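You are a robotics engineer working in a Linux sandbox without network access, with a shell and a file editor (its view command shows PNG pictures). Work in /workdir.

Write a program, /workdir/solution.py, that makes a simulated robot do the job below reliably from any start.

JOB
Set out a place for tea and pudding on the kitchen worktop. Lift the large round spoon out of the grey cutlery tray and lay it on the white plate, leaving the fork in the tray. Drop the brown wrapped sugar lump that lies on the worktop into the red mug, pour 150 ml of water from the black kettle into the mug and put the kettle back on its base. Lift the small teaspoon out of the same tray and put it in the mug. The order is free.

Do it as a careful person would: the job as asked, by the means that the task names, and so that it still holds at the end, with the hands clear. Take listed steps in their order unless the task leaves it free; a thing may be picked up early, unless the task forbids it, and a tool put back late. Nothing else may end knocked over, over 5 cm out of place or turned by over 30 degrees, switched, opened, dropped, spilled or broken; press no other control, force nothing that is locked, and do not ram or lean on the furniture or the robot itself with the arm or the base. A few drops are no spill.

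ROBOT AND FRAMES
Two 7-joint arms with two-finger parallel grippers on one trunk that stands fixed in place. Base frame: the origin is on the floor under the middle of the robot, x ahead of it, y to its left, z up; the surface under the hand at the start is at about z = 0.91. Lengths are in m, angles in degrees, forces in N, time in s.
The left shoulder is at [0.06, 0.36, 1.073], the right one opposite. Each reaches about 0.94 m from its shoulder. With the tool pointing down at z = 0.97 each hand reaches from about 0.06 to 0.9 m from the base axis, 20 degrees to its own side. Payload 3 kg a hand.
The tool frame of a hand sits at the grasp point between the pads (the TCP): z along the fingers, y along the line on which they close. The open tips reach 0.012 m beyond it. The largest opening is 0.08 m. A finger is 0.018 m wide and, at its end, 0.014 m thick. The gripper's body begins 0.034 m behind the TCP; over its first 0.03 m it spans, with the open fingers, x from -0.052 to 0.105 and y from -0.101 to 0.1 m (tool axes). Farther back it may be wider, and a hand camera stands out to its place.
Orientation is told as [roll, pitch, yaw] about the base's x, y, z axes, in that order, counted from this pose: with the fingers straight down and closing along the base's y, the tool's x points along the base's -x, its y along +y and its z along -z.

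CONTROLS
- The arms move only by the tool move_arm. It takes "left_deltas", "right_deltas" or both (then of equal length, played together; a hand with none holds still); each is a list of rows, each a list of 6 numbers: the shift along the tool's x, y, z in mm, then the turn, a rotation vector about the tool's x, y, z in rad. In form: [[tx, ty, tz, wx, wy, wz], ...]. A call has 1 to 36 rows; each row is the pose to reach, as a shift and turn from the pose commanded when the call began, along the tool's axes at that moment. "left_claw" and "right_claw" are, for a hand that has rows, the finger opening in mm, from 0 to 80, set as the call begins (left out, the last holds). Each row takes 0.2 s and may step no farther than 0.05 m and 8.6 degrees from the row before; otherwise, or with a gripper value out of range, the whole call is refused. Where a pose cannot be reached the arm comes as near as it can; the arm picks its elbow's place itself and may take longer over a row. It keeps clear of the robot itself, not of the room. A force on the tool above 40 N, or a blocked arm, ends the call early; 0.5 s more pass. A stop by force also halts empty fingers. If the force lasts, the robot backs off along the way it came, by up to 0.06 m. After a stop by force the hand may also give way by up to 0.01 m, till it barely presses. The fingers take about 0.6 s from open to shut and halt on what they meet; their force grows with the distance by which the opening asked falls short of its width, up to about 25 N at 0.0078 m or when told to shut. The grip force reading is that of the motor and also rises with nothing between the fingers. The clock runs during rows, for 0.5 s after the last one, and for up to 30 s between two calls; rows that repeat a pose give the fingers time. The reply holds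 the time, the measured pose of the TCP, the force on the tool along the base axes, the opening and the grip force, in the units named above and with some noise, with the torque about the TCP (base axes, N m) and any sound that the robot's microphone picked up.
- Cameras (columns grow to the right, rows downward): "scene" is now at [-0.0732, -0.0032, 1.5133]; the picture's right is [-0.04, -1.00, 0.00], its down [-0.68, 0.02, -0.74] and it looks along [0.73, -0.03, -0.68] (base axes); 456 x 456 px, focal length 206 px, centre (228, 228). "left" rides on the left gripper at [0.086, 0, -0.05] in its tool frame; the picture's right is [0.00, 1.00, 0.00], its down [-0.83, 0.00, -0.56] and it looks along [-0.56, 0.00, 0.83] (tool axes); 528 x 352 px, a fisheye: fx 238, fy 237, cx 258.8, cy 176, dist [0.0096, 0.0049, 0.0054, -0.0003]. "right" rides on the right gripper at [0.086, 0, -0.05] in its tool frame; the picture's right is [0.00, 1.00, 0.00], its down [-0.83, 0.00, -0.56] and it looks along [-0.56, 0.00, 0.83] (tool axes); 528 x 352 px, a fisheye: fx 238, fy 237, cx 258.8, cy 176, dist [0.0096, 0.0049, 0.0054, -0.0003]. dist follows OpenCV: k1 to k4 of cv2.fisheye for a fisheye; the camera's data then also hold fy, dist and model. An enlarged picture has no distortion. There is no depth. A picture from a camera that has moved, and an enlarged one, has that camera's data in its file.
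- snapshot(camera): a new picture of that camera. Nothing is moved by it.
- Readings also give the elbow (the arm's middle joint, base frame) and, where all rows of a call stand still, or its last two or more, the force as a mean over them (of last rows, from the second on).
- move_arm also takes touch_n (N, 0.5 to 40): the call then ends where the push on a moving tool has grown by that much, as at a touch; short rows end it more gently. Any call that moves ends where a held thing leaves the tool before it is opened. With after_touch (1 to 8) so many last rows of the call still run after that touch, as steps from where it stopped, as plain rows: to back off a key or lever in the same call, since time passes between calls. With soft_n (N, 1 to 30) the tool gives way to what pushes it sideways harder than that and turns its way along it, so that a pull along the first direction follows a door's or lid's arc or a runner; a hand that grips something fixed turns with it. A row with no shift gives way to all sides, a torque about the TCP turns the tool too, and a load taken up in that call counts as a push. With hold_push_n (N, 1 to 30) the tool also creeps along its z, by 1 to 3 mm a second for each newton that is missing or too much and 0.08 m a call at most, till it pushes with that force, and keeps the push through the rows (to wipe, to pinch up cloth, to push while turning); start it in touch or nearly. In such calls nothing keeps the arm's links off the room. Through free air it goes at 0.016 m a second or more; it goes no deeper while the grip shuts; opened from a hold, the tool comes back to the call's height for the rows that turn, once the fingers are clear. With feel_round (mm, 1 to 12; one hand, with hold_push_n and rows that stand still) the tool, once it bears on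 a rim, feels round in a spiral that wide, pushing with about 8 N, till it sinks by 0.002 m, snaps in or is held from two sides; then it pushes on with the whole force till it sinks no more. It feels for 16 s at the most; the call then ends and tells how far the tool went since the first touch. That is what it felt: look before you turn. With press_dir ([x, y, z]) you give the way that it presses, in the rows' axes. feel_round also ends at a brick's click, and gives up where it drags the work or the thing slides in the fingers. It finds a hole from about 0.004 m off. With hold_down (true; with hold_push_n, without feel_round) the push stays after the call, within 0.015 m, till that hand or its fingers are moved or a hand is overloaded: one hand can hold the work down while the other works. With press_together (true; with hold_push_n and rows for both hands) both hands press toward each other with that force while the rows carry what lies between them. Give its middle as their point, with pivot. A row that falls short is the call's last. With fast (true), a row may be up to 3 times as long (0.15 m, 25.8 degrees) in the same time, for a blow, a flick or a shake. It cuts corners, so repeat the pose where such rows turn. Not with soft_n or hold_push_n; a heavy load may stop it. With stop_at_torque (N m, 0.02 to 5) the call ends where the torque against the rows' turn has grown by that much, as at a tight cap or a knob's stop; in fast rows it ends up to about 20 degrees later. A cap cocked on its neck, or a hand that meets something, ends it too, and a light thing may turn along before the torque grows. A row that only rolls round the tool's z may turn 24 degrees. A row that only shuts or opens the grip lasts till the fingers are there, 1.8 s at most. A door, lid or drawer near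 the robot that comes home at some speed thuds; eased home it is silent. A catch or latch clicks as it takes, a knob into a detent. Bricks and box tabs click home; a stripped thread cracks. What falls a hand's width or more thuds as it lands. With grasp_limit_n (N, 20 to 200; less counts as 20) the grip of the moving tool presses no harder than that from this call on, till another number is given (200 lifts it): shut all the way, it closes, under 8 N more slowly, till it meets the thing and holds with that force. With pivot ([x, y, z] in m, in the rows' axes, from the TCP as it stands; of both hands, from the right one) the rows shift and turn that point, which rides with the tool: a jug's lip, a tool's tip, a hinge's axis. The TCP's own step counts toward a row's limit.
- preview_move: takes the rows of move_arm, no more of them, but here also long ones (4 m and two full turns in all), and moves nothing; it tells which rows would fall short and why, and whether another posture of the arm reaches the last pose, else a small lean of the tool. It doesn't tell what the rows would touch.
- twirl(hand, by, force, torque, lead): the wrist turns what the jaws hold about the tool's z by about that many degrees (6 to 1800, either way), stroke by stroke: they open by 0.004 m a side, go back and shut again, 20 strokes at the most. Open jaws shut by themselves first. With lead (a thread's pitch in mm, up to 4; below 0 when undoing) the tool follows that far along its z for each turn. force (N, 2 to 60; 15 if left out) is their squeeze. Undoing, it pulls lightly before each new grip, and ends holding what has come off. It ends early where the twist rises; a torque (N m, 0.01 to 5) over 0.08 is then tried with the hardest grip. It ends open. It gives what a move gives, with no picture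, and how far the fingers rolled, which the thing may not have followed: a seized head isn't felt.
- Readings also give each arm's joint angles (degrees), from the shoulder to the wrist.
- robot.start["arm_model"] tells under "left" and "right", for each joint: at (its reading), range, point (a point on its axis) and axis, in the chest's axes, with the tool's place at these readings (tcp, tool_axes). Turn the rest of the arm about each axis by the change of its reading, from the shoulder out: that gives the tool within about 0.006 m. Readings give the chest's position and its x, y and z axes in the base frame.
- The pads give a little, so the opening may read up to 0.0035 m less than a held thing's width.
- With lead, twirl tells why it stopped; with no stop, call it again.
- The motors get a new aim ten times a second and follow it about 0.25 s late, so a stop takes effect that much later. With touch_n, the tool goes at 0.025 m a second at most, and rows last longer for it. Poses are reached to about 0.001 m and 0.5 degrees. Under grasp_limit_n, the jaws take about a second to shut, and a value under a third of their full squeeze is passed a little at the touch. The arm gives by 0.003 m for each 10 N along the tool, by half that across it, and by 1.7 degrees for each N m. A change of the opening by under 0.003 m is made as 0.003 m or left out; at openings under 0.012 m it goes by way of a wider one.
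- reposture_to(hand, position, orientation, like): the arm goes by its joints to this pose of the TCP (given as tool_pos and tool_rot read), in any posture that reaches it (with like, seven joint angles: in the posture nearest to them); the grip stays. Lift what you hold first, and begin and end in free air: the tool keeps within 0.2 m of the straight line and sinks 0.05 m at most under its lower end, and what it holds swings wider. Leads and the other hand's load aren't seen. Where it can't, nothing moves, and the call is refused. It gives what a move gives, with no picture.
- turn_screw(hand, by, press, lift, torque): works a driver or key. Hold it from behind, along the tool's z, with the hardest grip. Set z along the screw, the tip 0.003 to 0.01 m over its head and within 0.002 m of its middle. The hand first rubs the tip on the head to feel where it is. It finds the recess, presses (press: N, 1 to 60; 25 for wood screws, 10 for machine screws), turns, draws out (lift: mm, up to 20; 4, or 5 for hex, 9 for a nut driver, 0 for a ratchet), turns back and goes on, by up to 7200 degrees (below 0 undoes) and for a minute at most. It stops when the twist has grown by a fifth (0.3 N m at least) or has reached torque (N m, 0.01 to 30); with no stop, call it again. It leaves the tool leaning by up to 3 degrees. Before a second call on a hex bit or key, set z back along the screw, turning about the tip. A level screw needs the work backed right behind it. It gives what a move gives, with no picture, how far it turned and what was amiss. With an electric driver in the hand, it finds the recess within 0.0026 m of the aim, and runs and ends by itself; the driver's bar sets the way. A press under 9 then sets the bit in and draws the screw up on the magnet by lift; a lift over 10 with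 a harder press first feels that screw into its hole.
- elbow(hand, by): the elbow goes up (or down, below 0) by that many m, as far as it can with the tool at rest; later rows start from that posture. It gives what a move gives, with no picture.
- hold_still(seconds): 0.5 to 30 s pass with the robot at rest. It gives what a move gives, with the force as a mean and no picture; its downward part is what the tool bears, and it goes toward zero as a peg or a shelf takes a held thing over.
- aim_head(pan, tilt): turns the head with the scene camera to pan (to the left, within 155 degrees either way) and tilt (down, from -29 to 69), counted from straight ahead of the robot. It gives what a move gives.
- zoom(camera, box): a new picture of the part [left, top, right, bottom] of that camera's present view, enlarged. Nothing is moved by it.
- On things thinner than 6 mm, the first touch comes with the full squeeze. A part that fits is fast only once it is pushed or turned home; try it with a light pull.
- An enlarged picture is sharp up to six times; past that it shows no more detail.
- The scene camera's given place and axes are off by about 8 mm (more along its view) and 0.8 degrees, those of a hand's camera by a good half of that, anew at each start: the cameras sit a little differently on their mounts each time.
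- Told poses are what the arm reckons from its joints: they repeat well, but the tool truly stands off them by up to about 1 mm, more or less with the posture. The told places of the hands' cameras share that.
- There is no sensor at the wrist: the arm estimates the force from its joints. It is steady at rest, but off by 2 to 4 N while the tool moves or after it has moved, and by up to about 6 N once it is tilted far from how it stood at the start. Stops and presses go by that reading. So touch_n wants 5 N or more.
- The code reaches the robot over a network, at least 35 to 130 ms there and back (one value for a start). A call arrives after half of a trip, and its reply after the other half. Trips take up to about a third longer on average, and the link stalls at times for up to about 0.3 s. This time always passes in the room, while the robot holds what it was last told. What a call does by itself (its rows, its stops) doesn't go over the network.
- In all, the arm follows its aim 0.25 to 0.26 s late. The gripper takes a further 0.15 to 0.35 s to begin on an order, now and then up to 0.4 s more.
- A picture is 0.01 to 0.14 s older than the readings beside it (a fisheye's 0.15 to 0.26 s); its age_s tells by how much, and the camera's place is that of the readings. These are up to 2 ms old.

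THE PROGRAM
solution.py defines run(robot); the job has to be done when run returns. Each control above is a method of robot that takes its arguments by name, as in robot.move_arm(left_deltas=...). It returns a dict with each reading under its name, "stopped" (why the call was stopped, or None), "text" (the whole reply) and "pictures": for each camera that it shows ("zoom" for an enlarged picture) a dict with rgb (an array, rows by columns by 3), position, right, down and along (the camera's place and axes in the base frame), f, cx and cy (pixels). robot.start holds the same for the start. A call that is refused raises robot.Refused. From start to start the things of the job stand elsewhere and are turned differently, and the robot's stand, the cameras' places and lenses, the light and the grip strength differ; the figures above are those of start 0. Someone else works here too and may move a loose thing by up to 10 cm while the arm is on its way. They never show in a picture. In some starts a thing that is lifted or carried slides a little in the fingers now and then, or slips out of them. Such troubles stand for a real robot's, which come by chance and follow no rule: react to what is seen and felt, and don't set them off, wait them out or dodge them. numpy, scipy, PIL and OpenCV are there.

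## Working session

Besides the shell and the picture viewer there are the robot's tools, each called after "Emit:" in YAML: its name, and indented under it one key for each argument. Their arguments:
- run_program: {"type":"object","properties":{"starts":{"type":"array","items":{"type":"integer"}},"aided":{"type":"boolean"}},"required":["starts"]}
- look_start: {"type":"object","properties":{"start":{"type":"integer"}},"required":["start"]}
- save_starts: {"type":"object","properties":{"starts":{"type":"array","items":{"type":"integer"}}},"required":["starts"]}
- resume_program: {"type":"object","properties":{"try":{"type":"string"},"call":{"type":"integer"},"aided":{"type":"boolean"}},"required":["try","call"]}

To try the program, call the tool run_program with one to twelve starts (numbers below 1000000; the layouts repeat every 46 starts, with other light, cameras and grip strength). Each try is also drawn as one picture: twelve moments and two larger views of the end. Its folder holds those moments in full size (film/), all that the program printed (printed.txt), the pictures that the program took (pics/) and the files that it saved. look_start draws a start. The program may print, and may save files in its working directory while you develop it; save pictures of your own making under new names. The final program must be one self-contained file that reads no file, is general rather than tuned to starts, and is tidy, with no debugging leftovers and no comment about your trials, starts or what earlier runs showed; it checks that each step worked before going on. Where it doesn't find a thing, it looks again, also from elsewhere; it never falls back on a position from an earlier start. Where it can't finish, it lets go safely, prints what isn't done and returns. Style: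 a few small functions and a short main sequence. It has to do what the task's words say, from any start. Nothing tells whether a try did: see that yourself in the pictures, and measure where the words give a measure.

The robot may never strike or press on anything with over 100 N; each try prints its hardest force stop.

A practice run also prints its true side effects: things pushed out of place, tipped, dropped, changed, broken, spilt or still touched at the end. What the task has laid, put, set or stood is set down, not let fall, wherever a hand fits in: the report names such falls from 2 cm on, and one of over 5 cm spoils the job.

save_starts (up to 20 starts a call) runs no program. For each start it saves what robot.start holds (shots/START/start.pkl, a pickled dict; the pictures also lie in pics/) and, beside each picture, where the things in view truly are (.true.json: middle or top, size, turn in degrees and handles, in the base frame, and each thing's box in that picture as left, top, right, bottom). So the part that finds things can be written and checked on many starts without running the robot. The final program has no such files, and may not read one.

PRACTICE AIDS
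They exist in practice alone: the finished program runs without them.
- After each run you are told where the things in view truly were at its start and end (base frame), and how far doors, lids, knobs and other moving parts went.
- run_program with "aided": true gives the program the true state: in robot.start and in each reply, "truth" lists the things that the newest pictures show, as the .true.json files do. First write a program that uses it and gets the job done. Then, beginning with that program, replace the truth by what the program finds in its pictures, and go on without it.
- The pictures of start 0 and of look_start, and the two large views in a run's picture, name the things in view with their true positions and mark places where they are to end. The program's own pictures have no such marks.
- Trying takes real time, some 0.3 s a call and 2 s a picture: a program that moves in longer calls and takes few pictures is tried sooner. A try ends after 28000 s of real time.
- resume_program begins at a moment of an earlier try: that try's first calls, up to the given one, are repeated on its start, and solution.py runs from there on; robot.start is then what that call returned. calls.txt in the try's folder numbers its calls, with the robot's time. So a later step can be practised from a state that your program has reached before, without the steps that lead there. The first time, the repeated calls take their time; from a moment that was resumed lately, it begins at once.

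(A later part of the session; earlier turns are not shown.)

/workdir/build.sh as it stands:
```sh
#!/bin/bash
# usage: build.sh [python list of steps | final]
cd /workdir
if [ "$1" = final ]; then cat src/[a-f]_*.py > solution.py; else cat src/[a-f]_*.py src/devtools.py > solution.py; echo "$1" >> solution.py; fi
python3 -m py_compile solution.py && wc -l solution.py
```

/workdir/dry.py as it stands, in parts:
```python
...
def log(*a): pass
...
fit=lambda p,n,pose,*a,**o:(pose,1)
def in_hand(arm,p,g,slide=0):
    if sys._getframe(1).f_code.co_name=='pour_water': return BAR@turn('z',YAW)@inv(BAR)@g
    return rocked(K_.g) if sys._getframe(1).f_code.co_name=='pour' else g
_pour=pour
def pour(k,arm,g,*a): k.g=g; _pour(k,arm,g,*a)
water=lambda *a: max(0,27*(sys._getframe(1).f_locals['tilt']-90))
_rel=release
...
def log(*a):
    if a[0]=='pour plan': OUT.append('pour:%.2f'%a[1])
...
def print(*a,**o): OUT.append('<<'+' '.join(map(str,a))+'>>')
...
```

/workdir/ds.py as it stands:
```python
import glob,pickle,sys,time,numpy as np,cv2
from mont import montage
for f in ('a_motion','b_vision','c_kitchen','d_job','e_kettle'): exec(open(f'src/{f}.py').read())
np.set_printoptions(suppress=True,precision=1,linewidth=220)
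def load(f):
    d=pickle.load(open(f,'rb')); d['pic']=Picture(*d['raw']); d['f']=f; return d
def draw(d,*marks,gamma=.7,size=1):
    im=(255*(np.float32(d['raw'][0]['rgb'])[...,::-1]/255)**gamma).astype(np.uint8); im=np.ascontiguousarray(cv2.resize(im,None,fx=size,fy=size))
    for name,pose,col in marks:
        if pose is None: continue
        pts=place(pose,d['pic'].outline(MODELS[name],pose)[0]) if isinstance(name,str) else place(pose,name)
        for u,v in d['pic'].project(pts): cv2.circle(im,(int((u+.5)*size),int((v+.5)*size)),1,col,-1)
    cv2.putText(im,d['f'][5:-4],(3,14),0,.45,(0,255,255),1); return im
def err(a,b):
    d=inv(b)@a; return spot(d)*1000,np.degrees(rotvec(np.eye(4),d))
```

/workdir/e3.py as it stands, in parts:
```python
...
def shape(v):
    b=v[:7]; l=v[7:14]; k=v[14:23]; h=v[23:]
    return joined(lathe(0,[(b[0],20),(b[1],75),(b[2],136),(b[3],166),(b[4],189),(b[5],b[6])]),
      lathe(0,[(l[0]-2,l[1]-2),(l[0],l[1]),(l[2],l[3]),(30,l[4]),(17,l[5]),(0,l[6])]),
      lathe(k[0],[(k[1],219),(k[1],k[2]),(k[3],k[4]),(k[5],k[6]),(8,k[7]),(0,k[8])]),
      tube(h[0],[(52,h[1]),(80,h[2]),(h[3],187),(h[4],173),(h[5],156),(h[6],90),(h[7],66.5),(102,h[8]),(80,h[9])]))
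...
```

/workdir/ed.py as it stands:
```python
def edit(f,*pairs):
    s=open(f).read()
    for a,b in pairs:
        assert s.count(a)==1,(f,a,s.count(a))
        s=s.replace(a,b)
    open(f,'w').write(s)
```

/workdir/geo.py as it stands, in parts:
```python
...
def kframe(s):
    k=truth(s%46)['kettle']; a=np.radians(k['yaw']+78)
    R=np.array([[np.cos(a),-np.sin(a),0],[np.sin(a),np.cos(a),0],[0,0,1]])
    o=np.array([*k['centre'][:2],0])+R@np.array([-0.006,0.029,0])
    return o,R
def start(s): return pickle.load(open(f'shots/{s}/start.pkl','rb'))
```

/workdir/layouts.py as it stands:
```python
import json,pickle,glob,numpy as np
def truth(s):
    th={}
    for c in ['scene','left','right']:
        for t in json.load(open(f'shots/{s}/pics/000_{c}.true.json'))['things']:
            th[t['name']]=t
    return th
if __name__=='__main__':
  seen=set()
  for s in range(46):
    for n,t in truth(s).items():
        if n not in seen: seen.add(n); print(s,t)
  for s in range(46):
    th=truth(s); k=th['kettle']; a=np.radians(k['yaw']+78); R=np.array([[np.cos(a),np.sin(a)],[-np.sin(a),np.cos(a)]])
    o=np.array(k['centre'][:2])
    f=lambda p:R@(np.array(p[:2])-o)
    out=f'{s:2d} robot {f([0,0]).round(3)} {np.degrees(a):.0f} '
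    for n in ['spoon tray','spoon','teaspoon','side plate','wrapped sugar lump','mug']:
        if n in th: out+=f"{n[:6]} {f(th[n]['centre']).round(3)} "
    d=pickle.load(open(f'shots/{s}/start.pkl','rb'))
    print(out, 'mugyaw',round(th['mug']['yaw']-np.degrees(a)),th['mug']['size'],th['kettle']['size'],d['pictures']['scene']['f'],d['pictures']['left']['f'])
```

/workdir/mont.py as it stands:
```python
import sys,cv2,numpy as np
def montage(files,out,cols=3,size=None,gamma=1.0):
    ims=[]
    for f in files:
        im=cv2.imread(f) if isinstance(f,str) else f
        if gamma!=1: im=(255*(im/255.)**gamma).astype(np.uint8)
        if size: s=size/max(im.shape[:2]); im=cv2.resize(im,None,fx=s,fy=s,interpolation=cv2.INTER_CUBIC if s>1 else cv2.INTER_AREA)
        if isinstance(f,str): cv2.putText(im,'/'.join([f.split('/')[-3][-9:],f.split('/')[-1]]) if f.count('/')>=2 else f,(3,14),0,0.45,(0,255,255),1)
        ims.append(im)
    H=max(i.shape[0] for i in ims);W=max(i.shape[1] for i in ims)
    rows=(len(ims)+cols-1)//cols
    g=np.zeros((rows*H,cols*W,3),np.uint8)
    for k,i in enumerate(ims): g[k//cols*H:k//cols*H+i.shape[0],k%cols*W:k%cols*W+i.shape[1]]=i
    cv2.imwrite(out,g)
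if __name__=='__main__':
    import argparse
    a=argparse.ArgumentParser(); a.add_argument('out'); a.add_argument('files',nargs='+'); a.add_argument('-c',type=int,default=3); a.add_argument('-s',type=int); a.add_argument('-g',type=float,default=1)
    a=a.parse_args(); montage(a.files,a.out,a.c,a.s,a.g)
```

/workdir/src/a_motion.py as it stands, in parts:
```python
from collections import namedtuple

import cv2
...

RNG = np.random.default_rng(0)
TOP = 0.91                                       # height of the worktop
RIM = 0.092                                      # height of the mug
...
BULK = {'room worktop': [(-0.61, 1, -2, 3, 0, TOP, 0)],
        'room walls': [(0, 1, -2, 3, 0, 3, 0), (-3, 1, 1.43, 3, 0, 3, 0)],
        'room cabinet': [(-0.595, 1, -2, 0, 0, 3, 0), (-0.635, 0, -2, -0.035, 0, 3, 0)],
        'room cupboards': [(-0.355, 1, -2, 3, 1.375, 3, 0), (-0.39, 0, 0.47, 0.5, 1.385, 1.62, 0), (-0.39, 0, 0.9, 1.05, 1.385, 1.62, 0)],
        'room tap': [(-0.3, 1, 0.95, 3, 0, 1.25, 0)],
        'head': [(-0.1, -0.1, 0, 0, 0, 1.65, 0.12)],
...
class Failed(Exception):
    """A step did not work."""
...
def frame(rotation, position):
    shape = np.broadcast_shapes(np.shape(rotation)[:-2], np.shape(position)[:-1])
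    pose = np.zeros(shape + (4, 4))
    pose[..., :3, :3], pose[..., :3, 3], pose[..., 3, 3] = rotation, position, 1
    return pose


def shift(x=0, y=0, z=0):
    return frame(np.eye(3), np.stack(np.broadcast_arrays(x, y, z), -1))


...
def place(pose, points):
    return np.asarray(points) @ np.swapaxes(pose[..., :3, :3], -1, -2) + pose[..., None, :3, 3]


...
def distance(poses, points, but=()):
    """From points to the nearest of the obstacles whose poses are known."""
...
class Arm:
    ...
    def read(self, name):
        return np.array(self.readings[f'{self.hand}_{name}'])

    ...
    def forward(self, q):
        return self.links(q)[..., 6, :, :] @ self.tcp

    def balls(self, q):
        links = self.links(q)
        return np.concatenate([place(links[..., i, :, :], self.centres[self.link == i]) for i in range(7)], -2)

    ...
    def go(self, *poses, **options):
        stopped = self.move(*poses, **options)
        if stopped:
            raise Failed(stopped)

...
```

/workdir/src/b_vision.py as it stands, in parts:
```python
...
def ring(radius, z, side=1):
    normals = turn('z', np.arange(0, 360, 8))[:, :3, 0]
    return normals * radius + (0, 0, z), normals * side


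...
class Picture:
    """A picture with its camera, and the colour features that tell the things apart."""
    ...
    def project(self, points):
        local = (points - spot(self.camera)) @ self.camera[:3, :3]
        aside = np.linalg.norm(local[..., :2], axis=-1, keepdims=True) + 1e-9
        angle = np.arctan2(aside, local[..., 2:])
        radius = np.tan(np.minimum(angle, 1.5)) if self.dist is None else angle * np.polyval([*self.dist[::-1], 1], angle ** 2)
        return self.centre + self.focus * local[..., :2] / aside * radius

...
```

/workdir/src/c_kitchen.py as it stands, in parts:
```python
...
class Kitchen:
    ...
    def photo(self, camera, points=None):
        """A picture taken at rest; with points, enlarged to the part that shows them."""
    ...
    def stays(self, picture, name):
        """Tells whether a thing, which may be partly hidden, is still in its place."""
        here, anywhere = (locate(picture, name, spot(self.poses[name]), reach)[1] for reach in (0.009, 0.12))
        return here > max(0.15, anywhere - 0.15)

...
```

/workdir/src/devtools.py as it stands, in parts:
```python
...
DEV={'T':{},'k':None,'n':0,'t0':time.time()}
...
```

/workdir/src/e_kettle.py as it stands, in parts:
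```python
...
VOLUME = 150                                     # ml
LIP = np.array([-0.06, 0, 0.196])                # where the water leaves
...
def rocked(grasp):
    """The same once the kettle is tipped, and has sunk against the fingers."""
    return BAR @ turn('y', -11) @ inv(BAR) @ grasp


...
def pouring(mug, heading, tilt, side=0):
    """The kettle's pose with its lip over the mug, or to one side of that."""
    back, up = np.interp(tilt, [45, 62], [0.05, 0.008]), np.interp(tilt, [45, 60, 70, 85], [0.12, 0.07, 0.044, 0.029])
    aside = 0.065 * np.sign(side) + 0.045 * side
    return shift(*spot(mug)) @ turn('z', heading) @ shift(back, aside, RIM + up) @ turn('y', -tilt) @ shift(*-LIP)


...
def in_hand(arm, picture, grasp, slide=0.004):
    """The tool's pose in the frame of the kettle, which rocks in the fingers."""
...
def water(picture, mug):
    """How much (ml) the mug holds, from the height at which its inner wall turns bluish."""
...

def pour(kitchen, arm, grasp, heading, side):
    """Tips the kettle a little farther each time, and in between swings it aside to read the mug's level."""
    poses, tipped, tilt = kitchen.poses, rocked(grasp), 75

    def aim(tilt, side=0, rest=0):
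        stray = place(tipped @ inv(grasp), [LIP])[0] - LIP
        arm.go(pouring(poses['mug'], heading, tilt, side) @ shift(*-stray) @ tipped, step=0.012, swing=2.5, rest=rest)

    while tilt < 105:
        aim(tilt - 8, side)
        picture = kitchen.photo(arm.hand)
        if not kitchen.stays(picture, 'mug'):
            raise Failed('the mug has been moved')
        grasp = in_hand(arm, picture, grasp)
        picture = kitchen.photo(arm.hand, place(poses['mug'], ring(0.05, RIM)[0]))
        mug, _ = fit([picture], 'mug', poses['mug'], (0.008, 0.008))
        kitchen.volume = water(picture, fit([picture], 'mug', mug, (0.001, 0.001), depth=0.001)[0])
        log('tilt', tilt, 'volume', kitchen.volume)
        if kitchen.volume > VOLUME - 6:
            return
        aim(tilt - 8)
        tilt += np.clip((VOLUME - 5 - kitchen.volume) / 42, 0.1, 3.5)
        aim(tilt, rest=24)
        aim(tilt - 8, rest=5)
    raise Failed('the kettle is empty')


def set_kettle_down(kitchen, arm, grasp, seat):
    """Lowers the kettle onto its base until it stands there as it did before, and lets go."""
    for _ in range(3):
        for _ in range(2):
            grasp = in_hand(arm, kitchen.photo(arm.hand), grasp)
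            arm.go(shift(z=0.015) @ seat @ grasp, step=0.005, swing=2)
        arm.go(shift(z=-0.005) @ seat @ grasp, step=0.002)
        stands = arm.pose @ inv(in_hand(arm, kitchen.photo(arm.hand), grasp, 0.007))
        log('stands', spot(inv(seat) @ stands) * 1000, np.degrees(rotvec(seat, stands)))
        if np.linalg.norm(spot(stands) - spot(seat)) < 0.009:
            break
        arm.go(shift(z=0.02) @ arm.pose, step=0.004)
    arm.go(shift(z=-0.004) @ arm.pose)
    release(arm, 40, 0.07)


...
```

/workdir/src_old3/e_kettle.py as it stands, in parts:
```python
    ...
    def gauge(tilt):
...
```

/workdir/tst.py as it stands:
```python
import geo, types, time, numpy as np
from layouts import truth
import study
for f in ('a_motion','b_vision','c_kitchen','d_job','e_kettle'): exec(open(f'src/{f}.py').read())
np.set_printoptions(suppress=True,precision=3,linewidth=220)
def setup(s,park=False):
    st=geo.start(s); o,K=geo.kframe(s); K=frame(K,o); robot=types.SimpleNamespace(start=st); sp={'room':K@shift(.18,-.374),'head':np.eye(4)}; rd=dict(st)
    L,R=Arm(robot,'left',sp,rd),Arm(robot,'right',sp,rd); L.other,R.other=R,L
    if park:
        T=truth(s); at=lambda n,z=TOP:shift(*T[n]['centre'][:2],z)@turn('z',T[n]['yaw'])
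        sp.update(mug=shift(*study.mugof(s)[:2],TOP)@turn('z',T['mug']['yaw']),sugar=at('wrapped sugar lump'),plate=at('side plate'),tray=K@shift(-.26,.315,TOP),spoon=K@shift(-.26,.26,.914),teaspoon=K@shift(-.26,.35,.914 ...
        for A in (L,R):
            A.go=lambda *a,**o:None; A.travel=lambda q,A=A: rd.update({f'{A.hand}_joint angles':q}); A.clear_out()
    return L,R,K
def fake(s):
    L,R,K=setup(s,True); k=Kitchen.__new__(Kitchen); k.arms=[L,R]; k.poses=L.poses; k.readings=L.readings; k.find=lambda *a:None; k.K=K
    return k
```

Emit:
resume_program:
  try: "034_start2"
  call: 137
  aided: true

```text
start 2: the program ran to its end; ended at 505 s after 112 calls; force stops 0; side effects: kettle tipped; mug was pushed out of place; kettle is still touched; picture: runs/035_start2/film.png
truly, at the start (base frame, m): spoon middle [0.6, 0.125, 0.917], turned 0.0 degrees; side plate middle [0.642, -0.038, 0.921], turned 179.0 degrees; wrapped sugar lump middle [0.49, -0.291, 0.916], turned -145.0 degrees; mug middle [0.678, -0.339, 0.956], turned 142.0 degrees; kettle middle [0.866, -0.164, 1.03], turned -78.0 degrees; teaspoon middle [0.6, 0.215, 0.917], turned 0.0 degrees; kettle lid middle [0.861, -0.139, 1.136], turned to -0.0 degrees (shut 0.0, open 82.0); spoon tray middle [0.6, 0.18, 0.925], turned 90.0 degrees; kettle switch middle [0.78, -0.207, 0.948], turned to 0.0 degrees (shut 0.0, open 14.0)
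truly, at the end (base frame, m): spoon middle [0.6, 0.125, 0.917], turned 0.0 degrees; side plate middle [0.642, -0.038, 0.921], turned 179.0 degrees; wrapped sugar lump middle [0.49, -0.291, 0.916], turned -145.0 degrees; mug middle [0.53, -0.191, 0.956], turned 138.0 degrees; kettle middle [0.387, -0.183, 1.108], turned 137.0 degrees; kettle base top [0.86, -0.135, 0.927], turned 0.0 degrees; teaspoon middle [0.6, 0.215, 0.917], turned 0.0 degrees; kettle lid middle [0.453, -0.269, 1.096], turned to -0.0 degrees (shut 0.0, open 82.0); kettle switch middle [0.41, -0.06, 1.124], turned to -0.0 degrees (shut 0.0, open 14.0); cutlery drawer middle [0.648, -0.24, 0.797], slid to 0.0 (shut 0.0, open 0.42)
truly, parts that move: kettle lid turns from 0 (shut) to 82 (open) degrees: -0 at the start, -0 to -0 on the way, -0 at the end; kettle switch turns from 0 (shut) to 14 (open) degrees: 0 at the start, 0 to 0 on the way, -0 at the end; drinks cupboard door turns from 0 (shut) to 105 (open) degrees: 0 at the start, 0 to 0 on the way, 0 at the end; cutlery drawer slides from 0 (shut) to 420 (open) mm: 0 at the start, 0 to 0 on the way, 0 at the end; portion drawer slides from 0 (shut) to 420 (open) mm: 0 at the start, 0 to 0 on the way, 0 at the end; plate cupboard door turns from 0 (shut) to 95 (open) degrees: 0 at the start, 0 to 0 on the way, 0 at the end; tap lever turns from 0 (shut) to 28 (open) degrees: -0 at the start, -0 to -0 on the way, -0 at the end
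```

```bash
cd /workdir; grep -E "DOSE|hold" runs/035_start2/log.txt | cut -c1-150
```

```text
[20 354 384] DOSE 89 0 80.72 None 81.14 18.8
[28 367 494] DOSE 89 0 80.76 None 81.11 33.84
[36 381 610] DOSE 89 5 80.38 None 81.09 73.32
[44 395 726] DOSE 89 5 80.48 None 80.6 94.0
[47 400 786] hold 401.1 [-1.2, -0.3, -10.6] [-0.47, -0.48, -0.03] 88.17
[48 400 805] hold 402.7 [-1.2, -0.3, -10.5] [-0.47, -0.49, -0.05] 88.17
[49 400 824] hold 404.3 [-1.1, -0.2, -10.4] [-0.46, -0.5, -0.03] 88.17
[50 400 843] hold 405.9 [-1.1, -0.2, -10.4] [-0.46, -0.49, -0.06] 88.17
[51 400 861] hold 407.5 [-1.2, -0.2, -10.4] [-0.46, -0.49, -0.03] 88.17
[52 400 878] hold 409.1 [-1.2, -0.2, -10.4] [-0.46, -0.49, -0.04] 88.17
[53 400 896] hold 410.8 [-1.2, -0.2, -10.3] [-0.46, -0.49, -0.03] 88.17
[54 400 913] hold 412.4 [-1.2, -0.2, -10.4] [-0.46, -0.48, -0.04] 88.17
[55 400 929] hold 414.0 [-1.2, -0.2, -10.3] [-0.46, -0.48, -0.03] 88.17
[56 400 946] hold 415.6 [-1.2, -0.2, -10.3] [-0.45, -0.47, -0.03] 88.17
[63 424 1007] DOSE 89 40 80.41 [88.34] 80.53 139.12
[71 437 1110] DOSE 92 0 83.25 None 83.78 152.28
[79 451 1207] DOSE 92 0 83.34 None 83.42 163.56
[87 464 1296] DOSE 92 0 83.3 None 83.42 171.08
[95 478 1393] DOSE 92 5 83.18 None 83.3 189.88
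[98 482 1441] hold 484.1 [1.1, 1.2, -10.3] [-0.67, -0.34, 0.02] 90.87
[99 482 1457] hold 485.7 [1.2, 1.2, -10.3] [-0.67, -0.33, 0.02] 90.87
[100 482 1473] hold 487.3 [1.1, 1.1, -10.3] [-0.66, -0.34, 0.01] 90.87
[101 482 1488] hold 488.9 [1.2, 1.1, -10.2] [-0.65, -0.33, 0.02] 90.87
[102 482 1503] hold 490.5 [1.1, 1.2, -10.2] [-0.66, -0.34, 0.0] 90.87
[103 482 1516] hold 492.1 [1.1, 1.1, -10.2] [-0.66, -0.32, 0.01] 90.87
[104 482 1531] hold 493.7 [1.2, 1.2, -10.2] [-0.65, -0.33, 0.02] 90.87
[105 482 1545] hold 495.3 [1.1, 1.2, -10.2] [-0.65, -0.34, 0.02] 90.87
[112 504 1604] DOSE 92 38 83.19 [91.1] 83.63 225.6
```

```bash
cd /workdir; export OMP_NUM_THREADS=1 OPENBLAS_NUM_THREADS=1; cat > flow.py <<'E'
import numpy as np
from scipy.optimize import least_squares
def dip(V,tilt,hold,th0,c,p,S):
    T=1.6+hold+1.0; t=np.arange(0,T,.04); th=np.interp(t,[0,.8,.8+hold,1.6+hold],[tilt-8,tilt,tilt,tilt-8]); x=tilt-8
    for a in th:
        x+=(a-x)*.04/.12; V+=.04*c*max(x-th0-V/S,0)**p
    return V
A=[(88.4,0,18.8),(88.4,0,33.8),(88.2,1,73.3),(88.2,1,94),(88.17,17.3,139.1),(91,0,152.3),(91,0,163.6),(91,0,171.1),(90.9,1,189.9),(90.87,14,225.6)]
B=[(75.2+7.6,5.5,0),(78.9+7.6,5.5,52.6),(80.4+7.6,5.5,114.7),(81.6+7.6,5.5,167.3)]
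C=[(78.6+7.6,5.5,17),(81+7.6,5.5,79),(82.7+7.6,5.5,158)]
D=[(78+7.6,5.5,0),(81.5+7.6,5.5,75),(82.9+7.6,5.5,122),(83.2+7.6,5.5,137),(83.8+7.6,5.5,154)]
def sim(seq,th0,c,p,S):
    V=0;o=[]
    for t,h,_ in seq: V=dip(V,t,h,th0,c,p,S); o.append(V)
    return np.array(o)
if __name__=='__main__':
    f=lambda x:np.concatenate([sim(s,t,*x[4:])-[v for *_,v in s] for s,t in zip((A,B,C,D),x[:4])])
    r=least_squares(f,[83,83,84,85,3,1.5,30]); print(r.x.round(2),r.fun.round(0))
    f=lambda x:sim(A,*x)-[v for *_,v in A]
    r=least_squares(f,[83,3,1.5,30]); print(r.x.round(2),r.fun.round(0))
E
python3 flow.py
```

```text
[84.08 84.59 85.83 86.88 14.71  0.76 34.71] [ 0. -0. -1.  3.  3. -2. -6. -7. -0. 10.  0. 10.  1. -9. -4. 11. -7.  0.
 -3.  1. -1.  3.]
[83.57 18.68  0.19 30.88] [ 0.  1. -4.  3.  3. -0. -3. -3.  3.  0.]/workdir/flow.py:6: RuntimeWarning: divide by zero encountered in scalar power
  x+=(a-x)*.04/.12; V+=.04*c*max(x-th0-V/S,0)**p
```

```bash
cd /workdir; export OMP_NUM_THREADS=1 OPENBLAS_NUM_THREADS=1; cat > flow2.py <<'E'
from flow import *
rng=np.random.default_rng(1)
def trial(hold,cap,gain,frac,stop,model):
    th0=rng.uniform(82,93); S=rng.uniform(27,40); V=0; read=0; tilt=75; n=0; dose=0
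    while read<stop and n<40:
        want=min(cap,frac*(150-read))
        tilt+=np.clip(dose/32+(want-dose)/gain,-3,3.5)
        V=dip(V,tilt+rng.normal(0,.4),hold,th0,*model,S); n+=1
        new=V+rng.normal(0,1.5) if V>10 else 0; dose=new-read; read=new
    return V,n
for hold,cap,gain,frac,stop in [(0,25,5,.9,145),(0,25,4,.8,145),(.4,35,7,.8,145),(.4,35,7,.65,145),(.4,30,6,.7,145),(.2,30,6,.7,145),(.2,30,5,.8,145),(.8,45,9,.65,144)]:
    o=[]
    for m in ((18.7,.2),(14.7,.76),(7,1.5),(25,.8)):
        r=np.array([trial(hold,cap,gain,frac,stop,m) for _ in range(150)]); o.append('%.0f+-%.1f max %.0f n %.1f'%(r[:,0].mean(),r[:,0].std(),r[:,0].max(),r[:,1].mean()))
    print(hold,cap,gain,frac,stop,' | '.join(o))
E
python3 flow2.py
```

```text
0 25 5 0.9 145 151+-3.7 max 161 n 10.5 | 151+-4.4 max 165 n 10.8 | 154+-7.4 max 186 n 10.6 | 154+-6.9 max 176 n 10.4
0 25 4 0.8 145 149+-3.4 max 165 n 10.8 | 151+-4.7 max 163 n 10.6 | 154+-7.5 max 178 n 10.7 | 156+-8.0 max 180 n 10.5
0.4 35 7 0.8 145 152+-4.3 max 165 n 8.8 | 150+-3.9 max 165 n 9.2 | 151+-5.7 max 170 n 9.1 | 153+-5.7 max 167 n 8.9
0.4 35 7 0.65 145 151+-4.2 max 160 n 9.0 | 149+-3.4 max 159 n 9.6 | 150+-4.8 max 167 n 9.6 | 152+-6.0 max 171 n 9.4
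0.4 30 6 0.7 145 150+-3.3 max 160 n 9.5 | 150+-3.9 max 164 n 9.7 | 152+-6.0 max 181 n 10.0 | 155+-7.9 max 183 n 9.5
0.2 30 6 0.7 145 151+-3.2 max 159 n 9.6 | 149+-3.7 max 165 n 9.9 | 151+-6.0 max 177 n 9.9 | 152+-5.3 max 172 n 10.0
0.2 30 5 0.8 145 151+-3.4 max 159 n 9.7 | 151+-4.3 max 161 n 9.6 | 154+-8.1 max 200 n 9.7 | 155+-7.2 max 184 n 9.4
0.8 45 9 0.65 144 153+-5.0 max 166 n 8.1 | 150+-4.5 max 166 n 8.7 | 150+-5.3 max 168 n 8.6 | 153+-7.0 max 180 n 8.6
```

```bash
cd /workdir; export OMP_NUM_THREADS=1 OPENBLAS_NUM_THREADS=1; python3 - <<'E'
import re
s=open('src/e_kettle.py').read()
a=s.index('def pour(kitchen'); b=s.index('def set_kettle_down')
s=s[:a]+'''def gauge(kitchen, arm, grasp):
    """Reads the mug's level with the hand that holds the kettle beside it. Gives the grasp as it is now."""
    mug, picture = kitchen.poses['mug'], kitchen.photo(arm.hand)
    if not kitchen.stays(picture, 'mug'):
        raise Failed('the mug has been moved')
    close = kitchen.photo(arm.hand, place(mug, ring(0.05, RIM)[0]))
    mug, _ = fit([close], 'mug', mug, (0.008, 0.008))
    kitchen.volume = water(close, fit([close], 'mug', mug, (0.001, 0.001), depth=0.001)[0])
    return in_hand(arm, picture, grasp)


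def pour(kitchen, arm, grasp, heading, side):
    """Pours in short dips and reads the level after each. The dips deepen till water comes, and grow shallow toward the end."""
    tipped = rocked(grasp)

    def aim(tilt, side=0):
        stray = place(tipped @ inv(grasp), [LIP])[0] - LIP
        return pouring(kitchen.poses['mug'], heading, tilt, side) @ shift(*-stray) @ tipped

    dry, dip, volumes = 68.5, 3.5, []            # a tilt at which no water comes, and how far a dip goes beyond it
    while dry < 100 and len(volumes) < 30:
        arm.go(aim(dry - 2, side), step=0.012, swing=2.5)
        grasp = gauge(kitchen, arm, grasp)
        volumes.append(kitchen.volume)
        log('tilt', dry + dip, 'dip', dip, 'volume', kitchen.volume)
        if kitchen.volume > VOLUME - 5:
            return
        if kitchen.volume < volumes[0] + 5:
            dry += dip
        else:
            dose, wanted = volumes[-1] - volumes[-2], min(35, 0.65 * (VOLUME - kitchen.volume))
            dry, dip = dry + dose / 32, np.clip(dip + (wanted - dose) / 7, 0, 6.5)
        arm.go(aim(dry - 5), step=0.012, swing=2.5)
        arm.go(*[aim(dry + dip)] * 3, aim(dry - 5), step=0.012, swing=2.5, rest=5)
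    raise Failed('the kettle is empty')


'''+s[b:]
s=s.replace("aim(dry - 2, side)","aim(dry - 5, side)").replace("dry, dip, volumes = 68.5,","dry, dip, volumes = 72,")
open('src/e_kettle.py','w').write(s)
from ed import edit
edit('dry.py',("f_code.co_name=='pour' else g","f_code.co_name=='gauge' else g"),("water=lambda *a: max(0,27*(sys._getframe(1).f_locals['tilt']-90))","water=lambda *a: min(150,K_.volume+30*(sys._getframe(2).f_locals['dry']>88))"))
edit('src/a_motion.py',("from collections import namedtuple\n","import warnings\nfrom collections import namedtuple\n"),("RNG = np.random.default_rng(0)\n","warnings.filterwarnings('ignore', 'Gimbal lock')\n\nRNG = np.random.default_rng(0)\n"))
E
cat > flow3.py <<'E'
from flow import *
rng=np.random.default_rng(1)
def dip2(V,lo,hi,th0,c,p,S):
    n=np.ceil((hi-lo)/2.5)*.2; t=np.arange(0,2*n+1.4,.04); x=lo
    for a in np.interp(t,[0,n,n+.4,2*n+.4],[lo,hi,hi,lo]):
        x+=(a-x)*.04/.12; V+=.04*c*max(x-th0-V/S,0)**p
    return V,x-th0-V/S
def trial(model):
    th0=rng.uniform(82,93); S=rng.uniform(27,40); V=0; dry,d,vs=72,3.5,[]; worst=-9
    while len(vs)<30:
        vs.append(V+rng.normal(0,1.5) if V>10 else 0)
        if vs[-1]>145: break
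        if vs[-1]<vs[0]+5: dry+=d
        else:
            dose,w=vs[-1]-vs[-2],min(35,.65*(150-vs[-1])); dry,d=dry+dose/32,np.clip(d+(w-dose)/7,0,6.5)
        e=rng.normal(0,.4); V,h=dip2(V,dry-5+e,dry+d+e,th0,*model,S); worst=max(worst,h)
    return V,len(vs),worst,dry+d
for m in ((18.7,.2),(14.7,.76),(7,1.5),(25,.8)):
    r=np.array([trial(m) for _ in range(300)]); print('%.0f+-%.1f max %.0f n %.1f max %d gauge head %.1f tilt %.0f'%(r[:,0].mean(),r[:,0].std(),r[:,0].max(),r[:,1].mean(),r[:,1].max(),r[:,2].max(),r[:,3].max()))
E
python3 flow3.py; python3 -W ignore dry.py '[2]' 'STEPS[:2]'; ./build.sh ''
```

```text
152+-4.1 max 162 n 10.3 max 14 gauge head -2.0 tilt 102
150+-3.8 max 169 n 10.4 max 13 gauge head -1.8 tilt 100
150+-4.7 max 175 n 10.2 max 14 gauge head -2.3 tilt 101
152+-5.8 max 173 n 10.1 max 14 gauge head -3.1 tilt 100
2 pour:r1.53 turn:r1.45 lift:r1.53  | yaw 4 legs 36 1244 worst 0.035 18s route 1 max 0.3
1346 solution.py
```

Emit:
run_program:
  starts: [4,9]
  aided: true

```text
start 4: the program ran to its end; ended at 657 s after 332 calls; force stops 0; side effects: none; picture: runs/036_start4/film.png
truly, at the start (base frame, m): spoon middle [0.5, 0.125, 0.917], turned 0.0 degrees; side plate middle [0.53, -0.067, 0.921], turned 77.0 degrees; wrapped sugar lump middle [0.631, -0.447, 0.916], turned 41.0 degrees; mug middle [0.52, -0.276, 0.956], turned -43.0 degrees; kettle middle [0.766, -0.164, 1.03], turned -78.0 degrees; teaspoon middle [0.5, 0.215, 0.917], turned 0.0 degrees; kettle lid middle [0.761, -0.139, 1.136], turned to -0.0 degrees (shut 0.0, open 82.0); kettle switch middle [0.68, -0.207, 0.948], turned to 0.0 degrees (shut 0.0, open 14.0); spoon tray middle [0.5, 0.18, 0.925], turned 90.0 degrees; fork middle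 [0.5, 0.265, 0.917], turned 0.0 degrees
truly, at the end (base frame, m): spoon middle [0.527, -0.052, 0.933], turned -94.0 degrees; side plate middle [0.53, -0.067, 0.921], turned 77.0 degrees; mug middle [0.52, -0.27, 0.956], turned -40.0 degrees; kettle middle [0.739, -0.11, 1.03], turned 133.0 degrees; teaspoon middle [0.498, -0.263, 0.971], turned 37.0 degrees; tap lever middle [0.723, 0.526, 1.064], turned to -0.0 degrees (shut 0.0, open 28.0)
truly, parts that move: kettle lid turns from 0 (shut) to 82 (open) degrees: -0 at the start, -0 to -0 on the way, -0 at the end; kettle switch turns from 0 (shut) to 14 (open) degrees: 0 at the start, 0 to 0 on the way, 0 at the end; tap lever turns from 0 (shut) to 28 (open) degrees: -0 at the start, -0 to -0 on the way, -0 at the end; cutlery drawer slides from 0 (shut) to 420 (open) mm: 0 at the start, 0 to 0 on the way, 0 at the end; portion drawer slides from 0 (shut) to 420 (open) mm: 0 at the start, 0 to 0 on the way, 0 at the end; dishwasher start key slides from 0 (shut) to 3 (open) mm: -0 at the start, -0 to -0 on the way, -0 at the end; dishwasher rinse key slides from 0 (shut) to 3 (open) mm: -0 at the start, -0 to -0 on the way, -0 at the end; dishwasher quick key slides from 0 (shut) to 3 (open) mm: -0 at the start, -0 to -0 on the way, -0 at the end

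start 9: the program ran to its end; ended at 698 s after 353 calls; force stops 1, the hardest at 40 N; side effects: none; picture: runs/036_start9/film.png
truly, at the start (base frame, m): spoon middle [0.45, -0.025, 0.917], turned 0.0 degrees; side plate middle [0.373, -0.199, 0.921], turned 94.0 degrees; wrapped sugar lump middle [0.524, -0.612, 0.916], turned 96.0 degrees; mug middle [0.356, -0.409, 0.956], turned 40.0 degrees; kettle middle [0.716, -0.314, 1.03], turned -78.0 degrees; teaspoon middle [0.45, 0.065, 0.917], turned 0.0 degrees; kettle lid middle [0.711, -0.289, 1.136], turned to -0.0 degrees (shut 0.0, open 82.0); spoon tray middle [0.45, 0.03, 0.925], turned 90.0 degrees; fork middle [0.45, 0.115, 0.917], turned 0.0 degrees; kettle switch middle [0.63, -0.357, 0.948], turned to 0.0 degrees (shut 0.0, open 14.0); kettle base middle [0.71, -0.285, 0.921], turned -78.0 degrees
truly, at the end (base frame, m): spoon middle [0.378, -0.182, 0.933], turned -117.0 degrees; side plate middle [0.373, -0.199, 0.921], turned 94.0 degrees; mug middle [0.359, -0.412, 0.956], turned 35.0 degrees; kettle middle [0.688, -0.269, 1.03], turned 151.0 degrees; kettle base top [0.71, -0.285, 0.927], turned 0.0 degrees; teaspoon middle [0.334, -0.421, 0.971], turned -2.0 degrees; tap lever middle [0.673, 0.376, 1.064], turned to -0.0 degrees (shut 0.0, open 28.0); dish cloth middle [0.658, 0.455, 0.997], its own corners [[0.683, 0.42, 0.944], [0.648, 0.506, 0.957], [0.629, 0.501, 0.958], [0.661, 0.414, 0.945]], 20% lying open
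truly, parts that move: kettle lid turns from 0 (shut) to 82 (open) degrees: -0 at the start, -0 to -0 on the way, -0 at the end; kettle switch turns from 0 (shut) to 14 (open) degrees: 0 at the start, 0 to 0 on the way, 0 at the end; tap lever turns from 0 (shut) to 28 (open) degrees: -0 at the start, -0 to -0 on the way, -0 at the end; cutlery drawer slides from 0 (shut) to 420 (open) mm: 0 at the start, 0 to 0 on the way, 0 at the end; portion drawer slides from 0 (shut) to 420 (open) mm: 0 at the start, 0 to 0 on the way, 0 at the end; glass cupboard door turns from 0 (shut) to 95 (open) degrees: 0 at the start, 0 to 0 on the way, 0 at the end; dishwasher start key slides from 0 (shut) to 3 (open) mm: -0 at the start, -0 to -0 on the way, -0 at the end; dishwasher rinse key slides from 0 (shut) to 3 (open) mm: -0 at the start, -0 to -0 on the way, -0 at the end
stopped (left hand): the force on the tool passed its limit at 40 N (the readings are from after the stop); the commanded pose is now the measured one
```

```bash
cd /workdir; cat > sum.sh <<'E'
#!/bin/bash
for d in "$@"; do echo "## $d"; grep -E "brown|on plate|PRINT|DEV|STOP|TEXT|stands|FAILED|REFUSED|sees [a-z]* False|stays [a-z]* False|MOVED [^w]" $d/log.txt | cut -c1-${W:-200}; grep -E "dip .* volume" $d/log.txt | awk '{printf "%.1f/%.1f:%.0f ",$5,$7,$9} END {print ""}'; done
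E
chmod +x sum.sh; ./sum.sh runs/036*; grep -n -B8 -A8 STOP runs/036_start9/log.txt | cut -c1-260
```

```text
## runs/036_start4
[189 392 725] stands [-0.1 -1.   0.9] [-0.4 -0.4  0.3]
[233 477 810] brown 0.213
[261 533 872] MOVED teaspoon [0.436, -0.211, 0.98] [0.431, -0.212, 0.971] 53.0 39.0 tool at 0.06
[329 651 1002] on plate 0.886 0.018
75.5/3.5:0 79.0/3.5:0 82.5/3.5:0 86.0/3.5:0 89.5/3.5:2 93.0/3.5:49 92.8/1.8:73 95.0/3.3:122 93.3/0.0:135 93.7/0.0:147 
## runs/036_start9
[55 86 83] STOP reposture_to stopped (left hand): the force on the tool passed its limit at 40 N (the readings are from after the stop); the commanded pose is now the measured one
[55 86 83] DEVIATES reposture_to left from [ 38.  -31.8 -28.8  78.7  -9.9  43.1  16.7] want [ -8.4 -34.2 -14.6 108.2  -4.7  91.6  15.3] got [ 16.3 -33.6 -21.8  93.2  -7.5  63.3  16.7] gap 0.039
[55 88 83] PRINT stopped (left hand): the force on the tool passed its limit at 40 N (the readings are from after the stop); the commanded pose is now the measured one
[206 410 771] stands [-1.4 -0.4  1.2] [-0.4 -0.3 -0. ]
[249 508 886] brown 0.283
[282 576 964] MOVED teaspoon [0.396, -0.376, 0.985] [0.385, -0.374, 0.971] -9.0 0.0 tool at 0.06
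[349 690 1107] on plate 0.771 0.02
75.5/3.5:0 79.0/3.5:0 82.5/3.5:0 86.0/3.5:0 89.5/3.5:17 92.6/6.1:79 90.7/2.2:96 93.8/4.8:137 90.4/0.1:141 90.8/0.4:147 
7-[30 48 48] touch False short by [-0.1 -0.4 -0.4] z 0.994
8-[31 50 51] grip right 0.0057
9-[31 50 51] choose carry the mug on right [1.52] [0.0, -0.0, 0.02, 0.01] 0s
10-[36 56 57] touch True short by [-0. -0.  3.] z 0.995
11-[41 64 63] sees mug True [0.77] err [ 1.3 -0.   0. ] rot [ 0.   0.  -0.5]
12-[41 64 63] rim 0.794 1.979 202
13-[41 64 63] === DONE fetch_mug real 48s
14-[46 70 69] survey [0.87, 0.67, 0.62, 0.78] plate [7.  0.6 0. ] tray [-2.1  7.7  0. ] sugar [12.7  7.3  0. ] mug [ 1.3 -0.   0. ] kettle [-13.7 -15.2   0. ]
15:[55 86 83] STOP reposture_to stopped (left hand): the force on the tool passed its limit at 40 N (the readings are from after the stop); the commanded pose is now the measured one
16-[55 86 83] DEVIATES reposture_to left from [ 38.  -31.8 -28.8  78.7  -9.9  43.1  16.7] want [ -8.4 -34.2 -14.6 108.2  -4.7  91.6  15.3] got [ 16.3 -33.6 -21.8  93.2  -7.5  63.3  16.7] gap 0.039
17-[55 88 83] PRINT stopped (left hand): the force on the tool passed its limit at 40 N (the readings are from after the stop); the commanded pose is now the measured one
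18-[61 95 91] survey [0.87, 0.67, 0.63, 0.79] plate [7.  0.6 0. ] tray [-2.1  7.7  0. ] sugar [12.7  7.3  0. ] mug [ 1.3 -0.   0. ] kettle [-13.7 -15.2   0. ]
19-[75 117 123] kettle 0.67 err [-0.9 -2.7  0. ] rot [0. 0. 1.] z 0.926 base [0.71, -0.285, 0.921] true [ 710.2 -285.3  925.9]
20-[75 117 128] choose pour right [-0.07, 1.37] [144.96, 8.59, 91.48, 0.67, 0.02, -0.07, 0.05] 6s
21-[75 117 144] choose turn the kettle right [-0.13, 0.93, -0.12, 0.93, -0.15, 1.02] [-30.73, 39.61, 44.67, 3.68, 0.3] 15s
22-[82 161 172] grip right 0.0245
23-[85 167 180] choose turn the kettle right [-0.08, 1.29] [-107.2, 24.84, 46.41, -3.87, -0.08] 2s
```

```bash
cd /workdir; export OMP_NUM_THREADS=1 OPENBLAS_NUM_THREADS=1; sed -n 46,60p runs/036_start9/calls.txt; ls runs/036_start9/film; cat > g4.py <<'E'
exec(open('tst.py').read())
L,R,K=setup(9); room=L.poses['room']
for q in ([38,-31.8,-28.8,78.7,-9.9,43.1,16.7],[27,-32.7,-25.3,86,-8.7,53.2,16.7],[16.3,-33.6,-21.8,93.2,-7.5,63.3,16.7]):
    q=np.array(q); b=L.balls(q); print(L.forward(q).round(2)[:3].tolist()); 
    g=distance(L.poses,b)-L.radii
    for i in np.argsort(g)[:5]: print('  ball',i,'link',L.link[i],'room xyz',place(inv(room),b[i:i+1])[0],'base',b[i],'r',L.radii[i],'gap %.3f'%g[i])
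print(room)
E
python3 -W ignore g4.py
```

```text
46 70.5 s zoom
47 74.7 s reposture_to
48 77.2 s reposture_to
49 79.2 s reposture_to
50 80.3 s hold_still
51 80.5 s snapshot
52 82.1 s reposture_to
53 84.6 s reposture_to
54 86.4 s reposture_to
55 88.0 s reposture_to
56 89.9 s move_arm
57 92.5 s move_arm
58 94.3 s reposture_to
59 95.4 s hold_still
60 95.5 s snapshot
00_0s.png
01_17s.png
02_54s.png
03_77s.png
04_95s.png
05_171s.png
06_235s.png
07_336s.png
08_419s.png
09_500s.png
10_635s.png
11_698s.png
[[-0.12, 0.08, 0.99, 0.47], [-0.39, 0.91, -0.12, 0.46], [-0.91, -0.4, -0.08, 1.75]]
  ball 25 link 6 room xyz [-0.471  1.201  1.722] base [0.419 0.542 1.722] r 0.023 gap 0.093
  ball 31 link 6 room xyz [-0.472  1.142  1.787] base [0.418 0.483 1.787] r 0.024 gap 0.093
  ball 24 link 6 room xyz [-0.473  1.177  1.733] base [0.417 0.518 1.733] r 0.023 gap 0.095
  ball 23 link 6 room xyz [-0.475  1.153  1.744] base [0.415 0.494 1.744] r 0.023 gap 0.097
  ball 22 link 6 room xyz [-0.477  1.128  1.754] base [0.413 0.469 1.754] r 0.023 gap 0.099
[[-0.33, -0.09, 0.94, 0.48], [-0.38, 0.92, -0.04, 0.48], [-0.86, -0.37, -0.34, 1.67]]
  ball 31 link 6 room xyz [-0.449  1.155  1.717] base [0.441 0.496 1.717] r 0.024 gap 0.070
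  ball 19 link 6 room xyz [-0.454  1.068  1.716] base [0.436 0.409 1.716] r 0.023 gap 0.076
  ball 20 link 6 room xyz [-0.457  1.092  1.706] base [0.433 0.433 1.706] r 0.023 gap 0.079
  ball 21 link 6 room xyz [-0.459  1.117  1.696] base [0.431 0.458 1.696] r 0.023 gap 0.081
  ball 22 link 6 room xyz [-0.462  1.142  1.687] base [0.428 0.483 1.687] r 0.023 gap 0.084
[[-0.52, -0.26, 0.82, 0.48], [-0.41, 0.91, 0.03, 0.5], [-0.75, -0.32, -0.58, 1.58]]
  ball 19 link 6 room xyz [-0.438  1.086  1.639] base [0.452 0.427 1.639] r 0.023 gap 0.040
  ball 20 link 6 room xyz [-0.445  1.11   1.63 ] base [0.445 0.451 1.63 ] r 0.023 gap 0.059
  ball 31 link 6 room xyz [-0.439  1.174  1.64 ] base [0.451 0.515 1.64 ] r 0.024 gap 0.060
  ball 26 link 6 room xyz [-0.463  1.09   1.654] base [0.427 0.431 1.654] r 0.029 gap 0.061
  ball 21 link 6 room xyz [-0.452  1.135  1.622] base [0.438 0.476 1.622] r 0.023 gap 0.074
[[ 1.     0.     0.     0.89 ]
 [ 0.     1.     0.    -0.659]
 [ 0.     0.     1.     0.   ]
 [ 0.     0.     0.     1.   ]]
```

View /workdir/runs/036_start9/film.png

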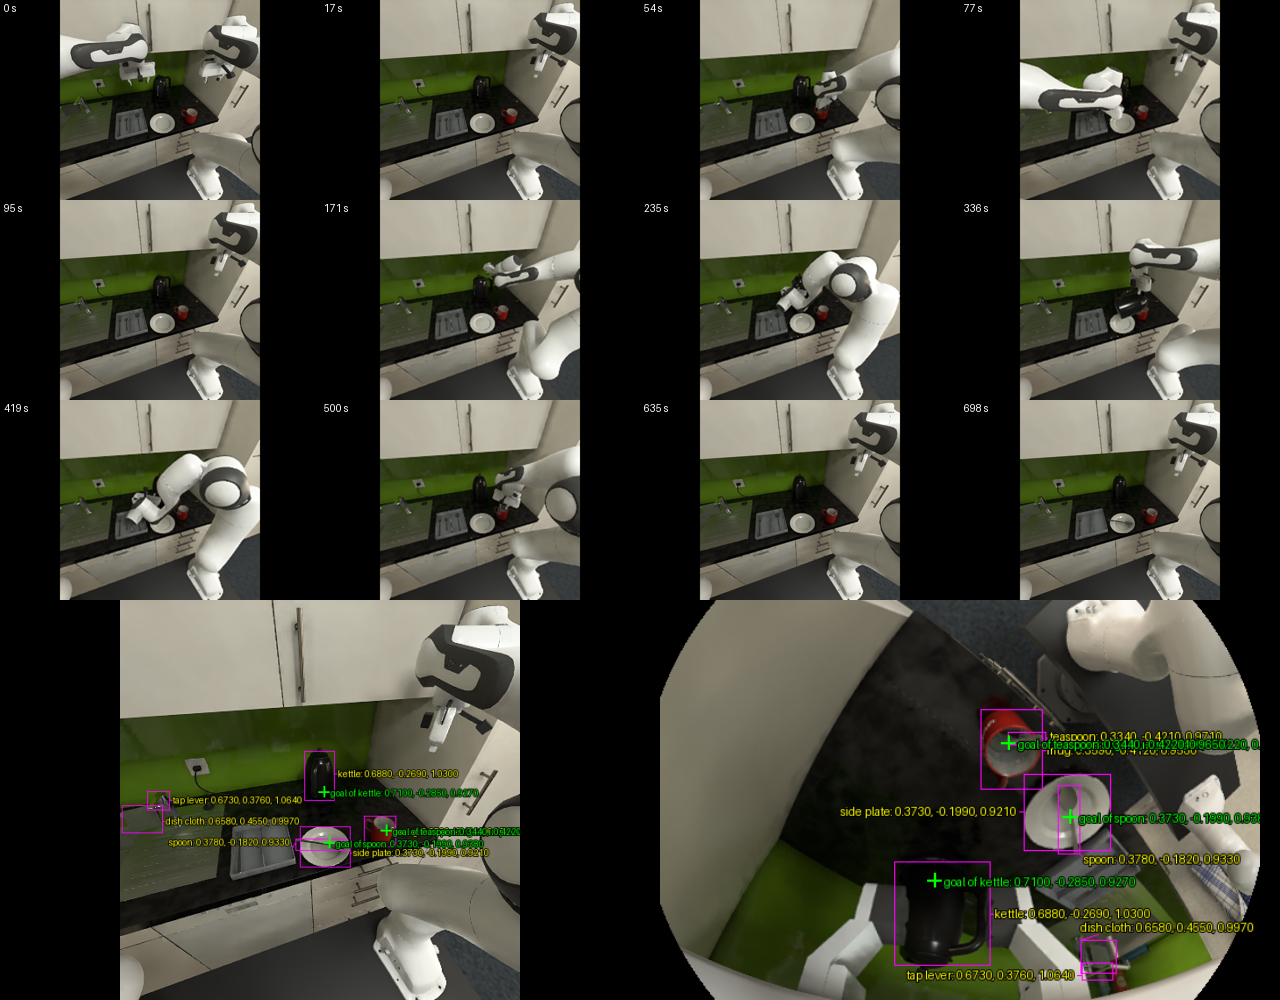

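```bash
cd /workdir; export OMP_NUM_THREADS=1 OPENBLAS_NUM_THREADS=1; cat > g5.py <<'E'
from ds import *
import geo
def boxpts(b):
    x0,x1,y0,y1,z0,z1,_=b; x1=min(x1,0); y1=min(y1,1.43); z1=min(z1,2)
    P=[]
    for y in (y0,y1): P+=[(x0,y,z) for z in np.linspace(z0,z1,30)]
    for z in (z0,z1): P+=[(x0,y,z) for y in np.linspace(max(y0,0),y1,30)]
    return np.array(P)
best_=[]
for s in range(46):
    st=geo.start(s); o,K=geo.kframe(s); room=frame(K,o)@shift(.18,-.374)
    for c in ('scene','left','right'):
        p=Picture(st['pictures'][c]); u=p.project(place(room,[(-.39,1.2,1.55)])[0]); h,w=p.rgb.shape[:2]
        best_.append((min(u[0],u[1],w-u[0],h-u[1]),s,c))
best_.sort(reverse=True); print(best_[:6]); ims=[]
for _,s,c in best_[:2]:
    st=geo.start(s); o,K=geo.kframe(s); room=frame(K,o)@shift(.18,-.374); d=dict(raw=(st['pictures'][c],),pic=Picture(st['pictures'][c]),f=f'     {s}{c}    ')
    ims.append(draw(d,*[(boxpts(b),room,(0,255,0)) for b in BULK['room cupboards']],size=1.5))
montage(ims,'mine/g1.png',2)
E
python3 -W ignore g5.py
```

```text
[(np.float64(52.98662395453741), 37, 'scene'), (np.float64(50.46666471166242), 23, 'scene'), (np.float64(24.83496936827555), 44, 'scene'), (np.float64(-1.069637241872357), 15, 'scene'), (np.float64(-5.726293935934137), 25, 'scene'), (np.float64(-5.976641481024984), 8, 'scene')]
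```

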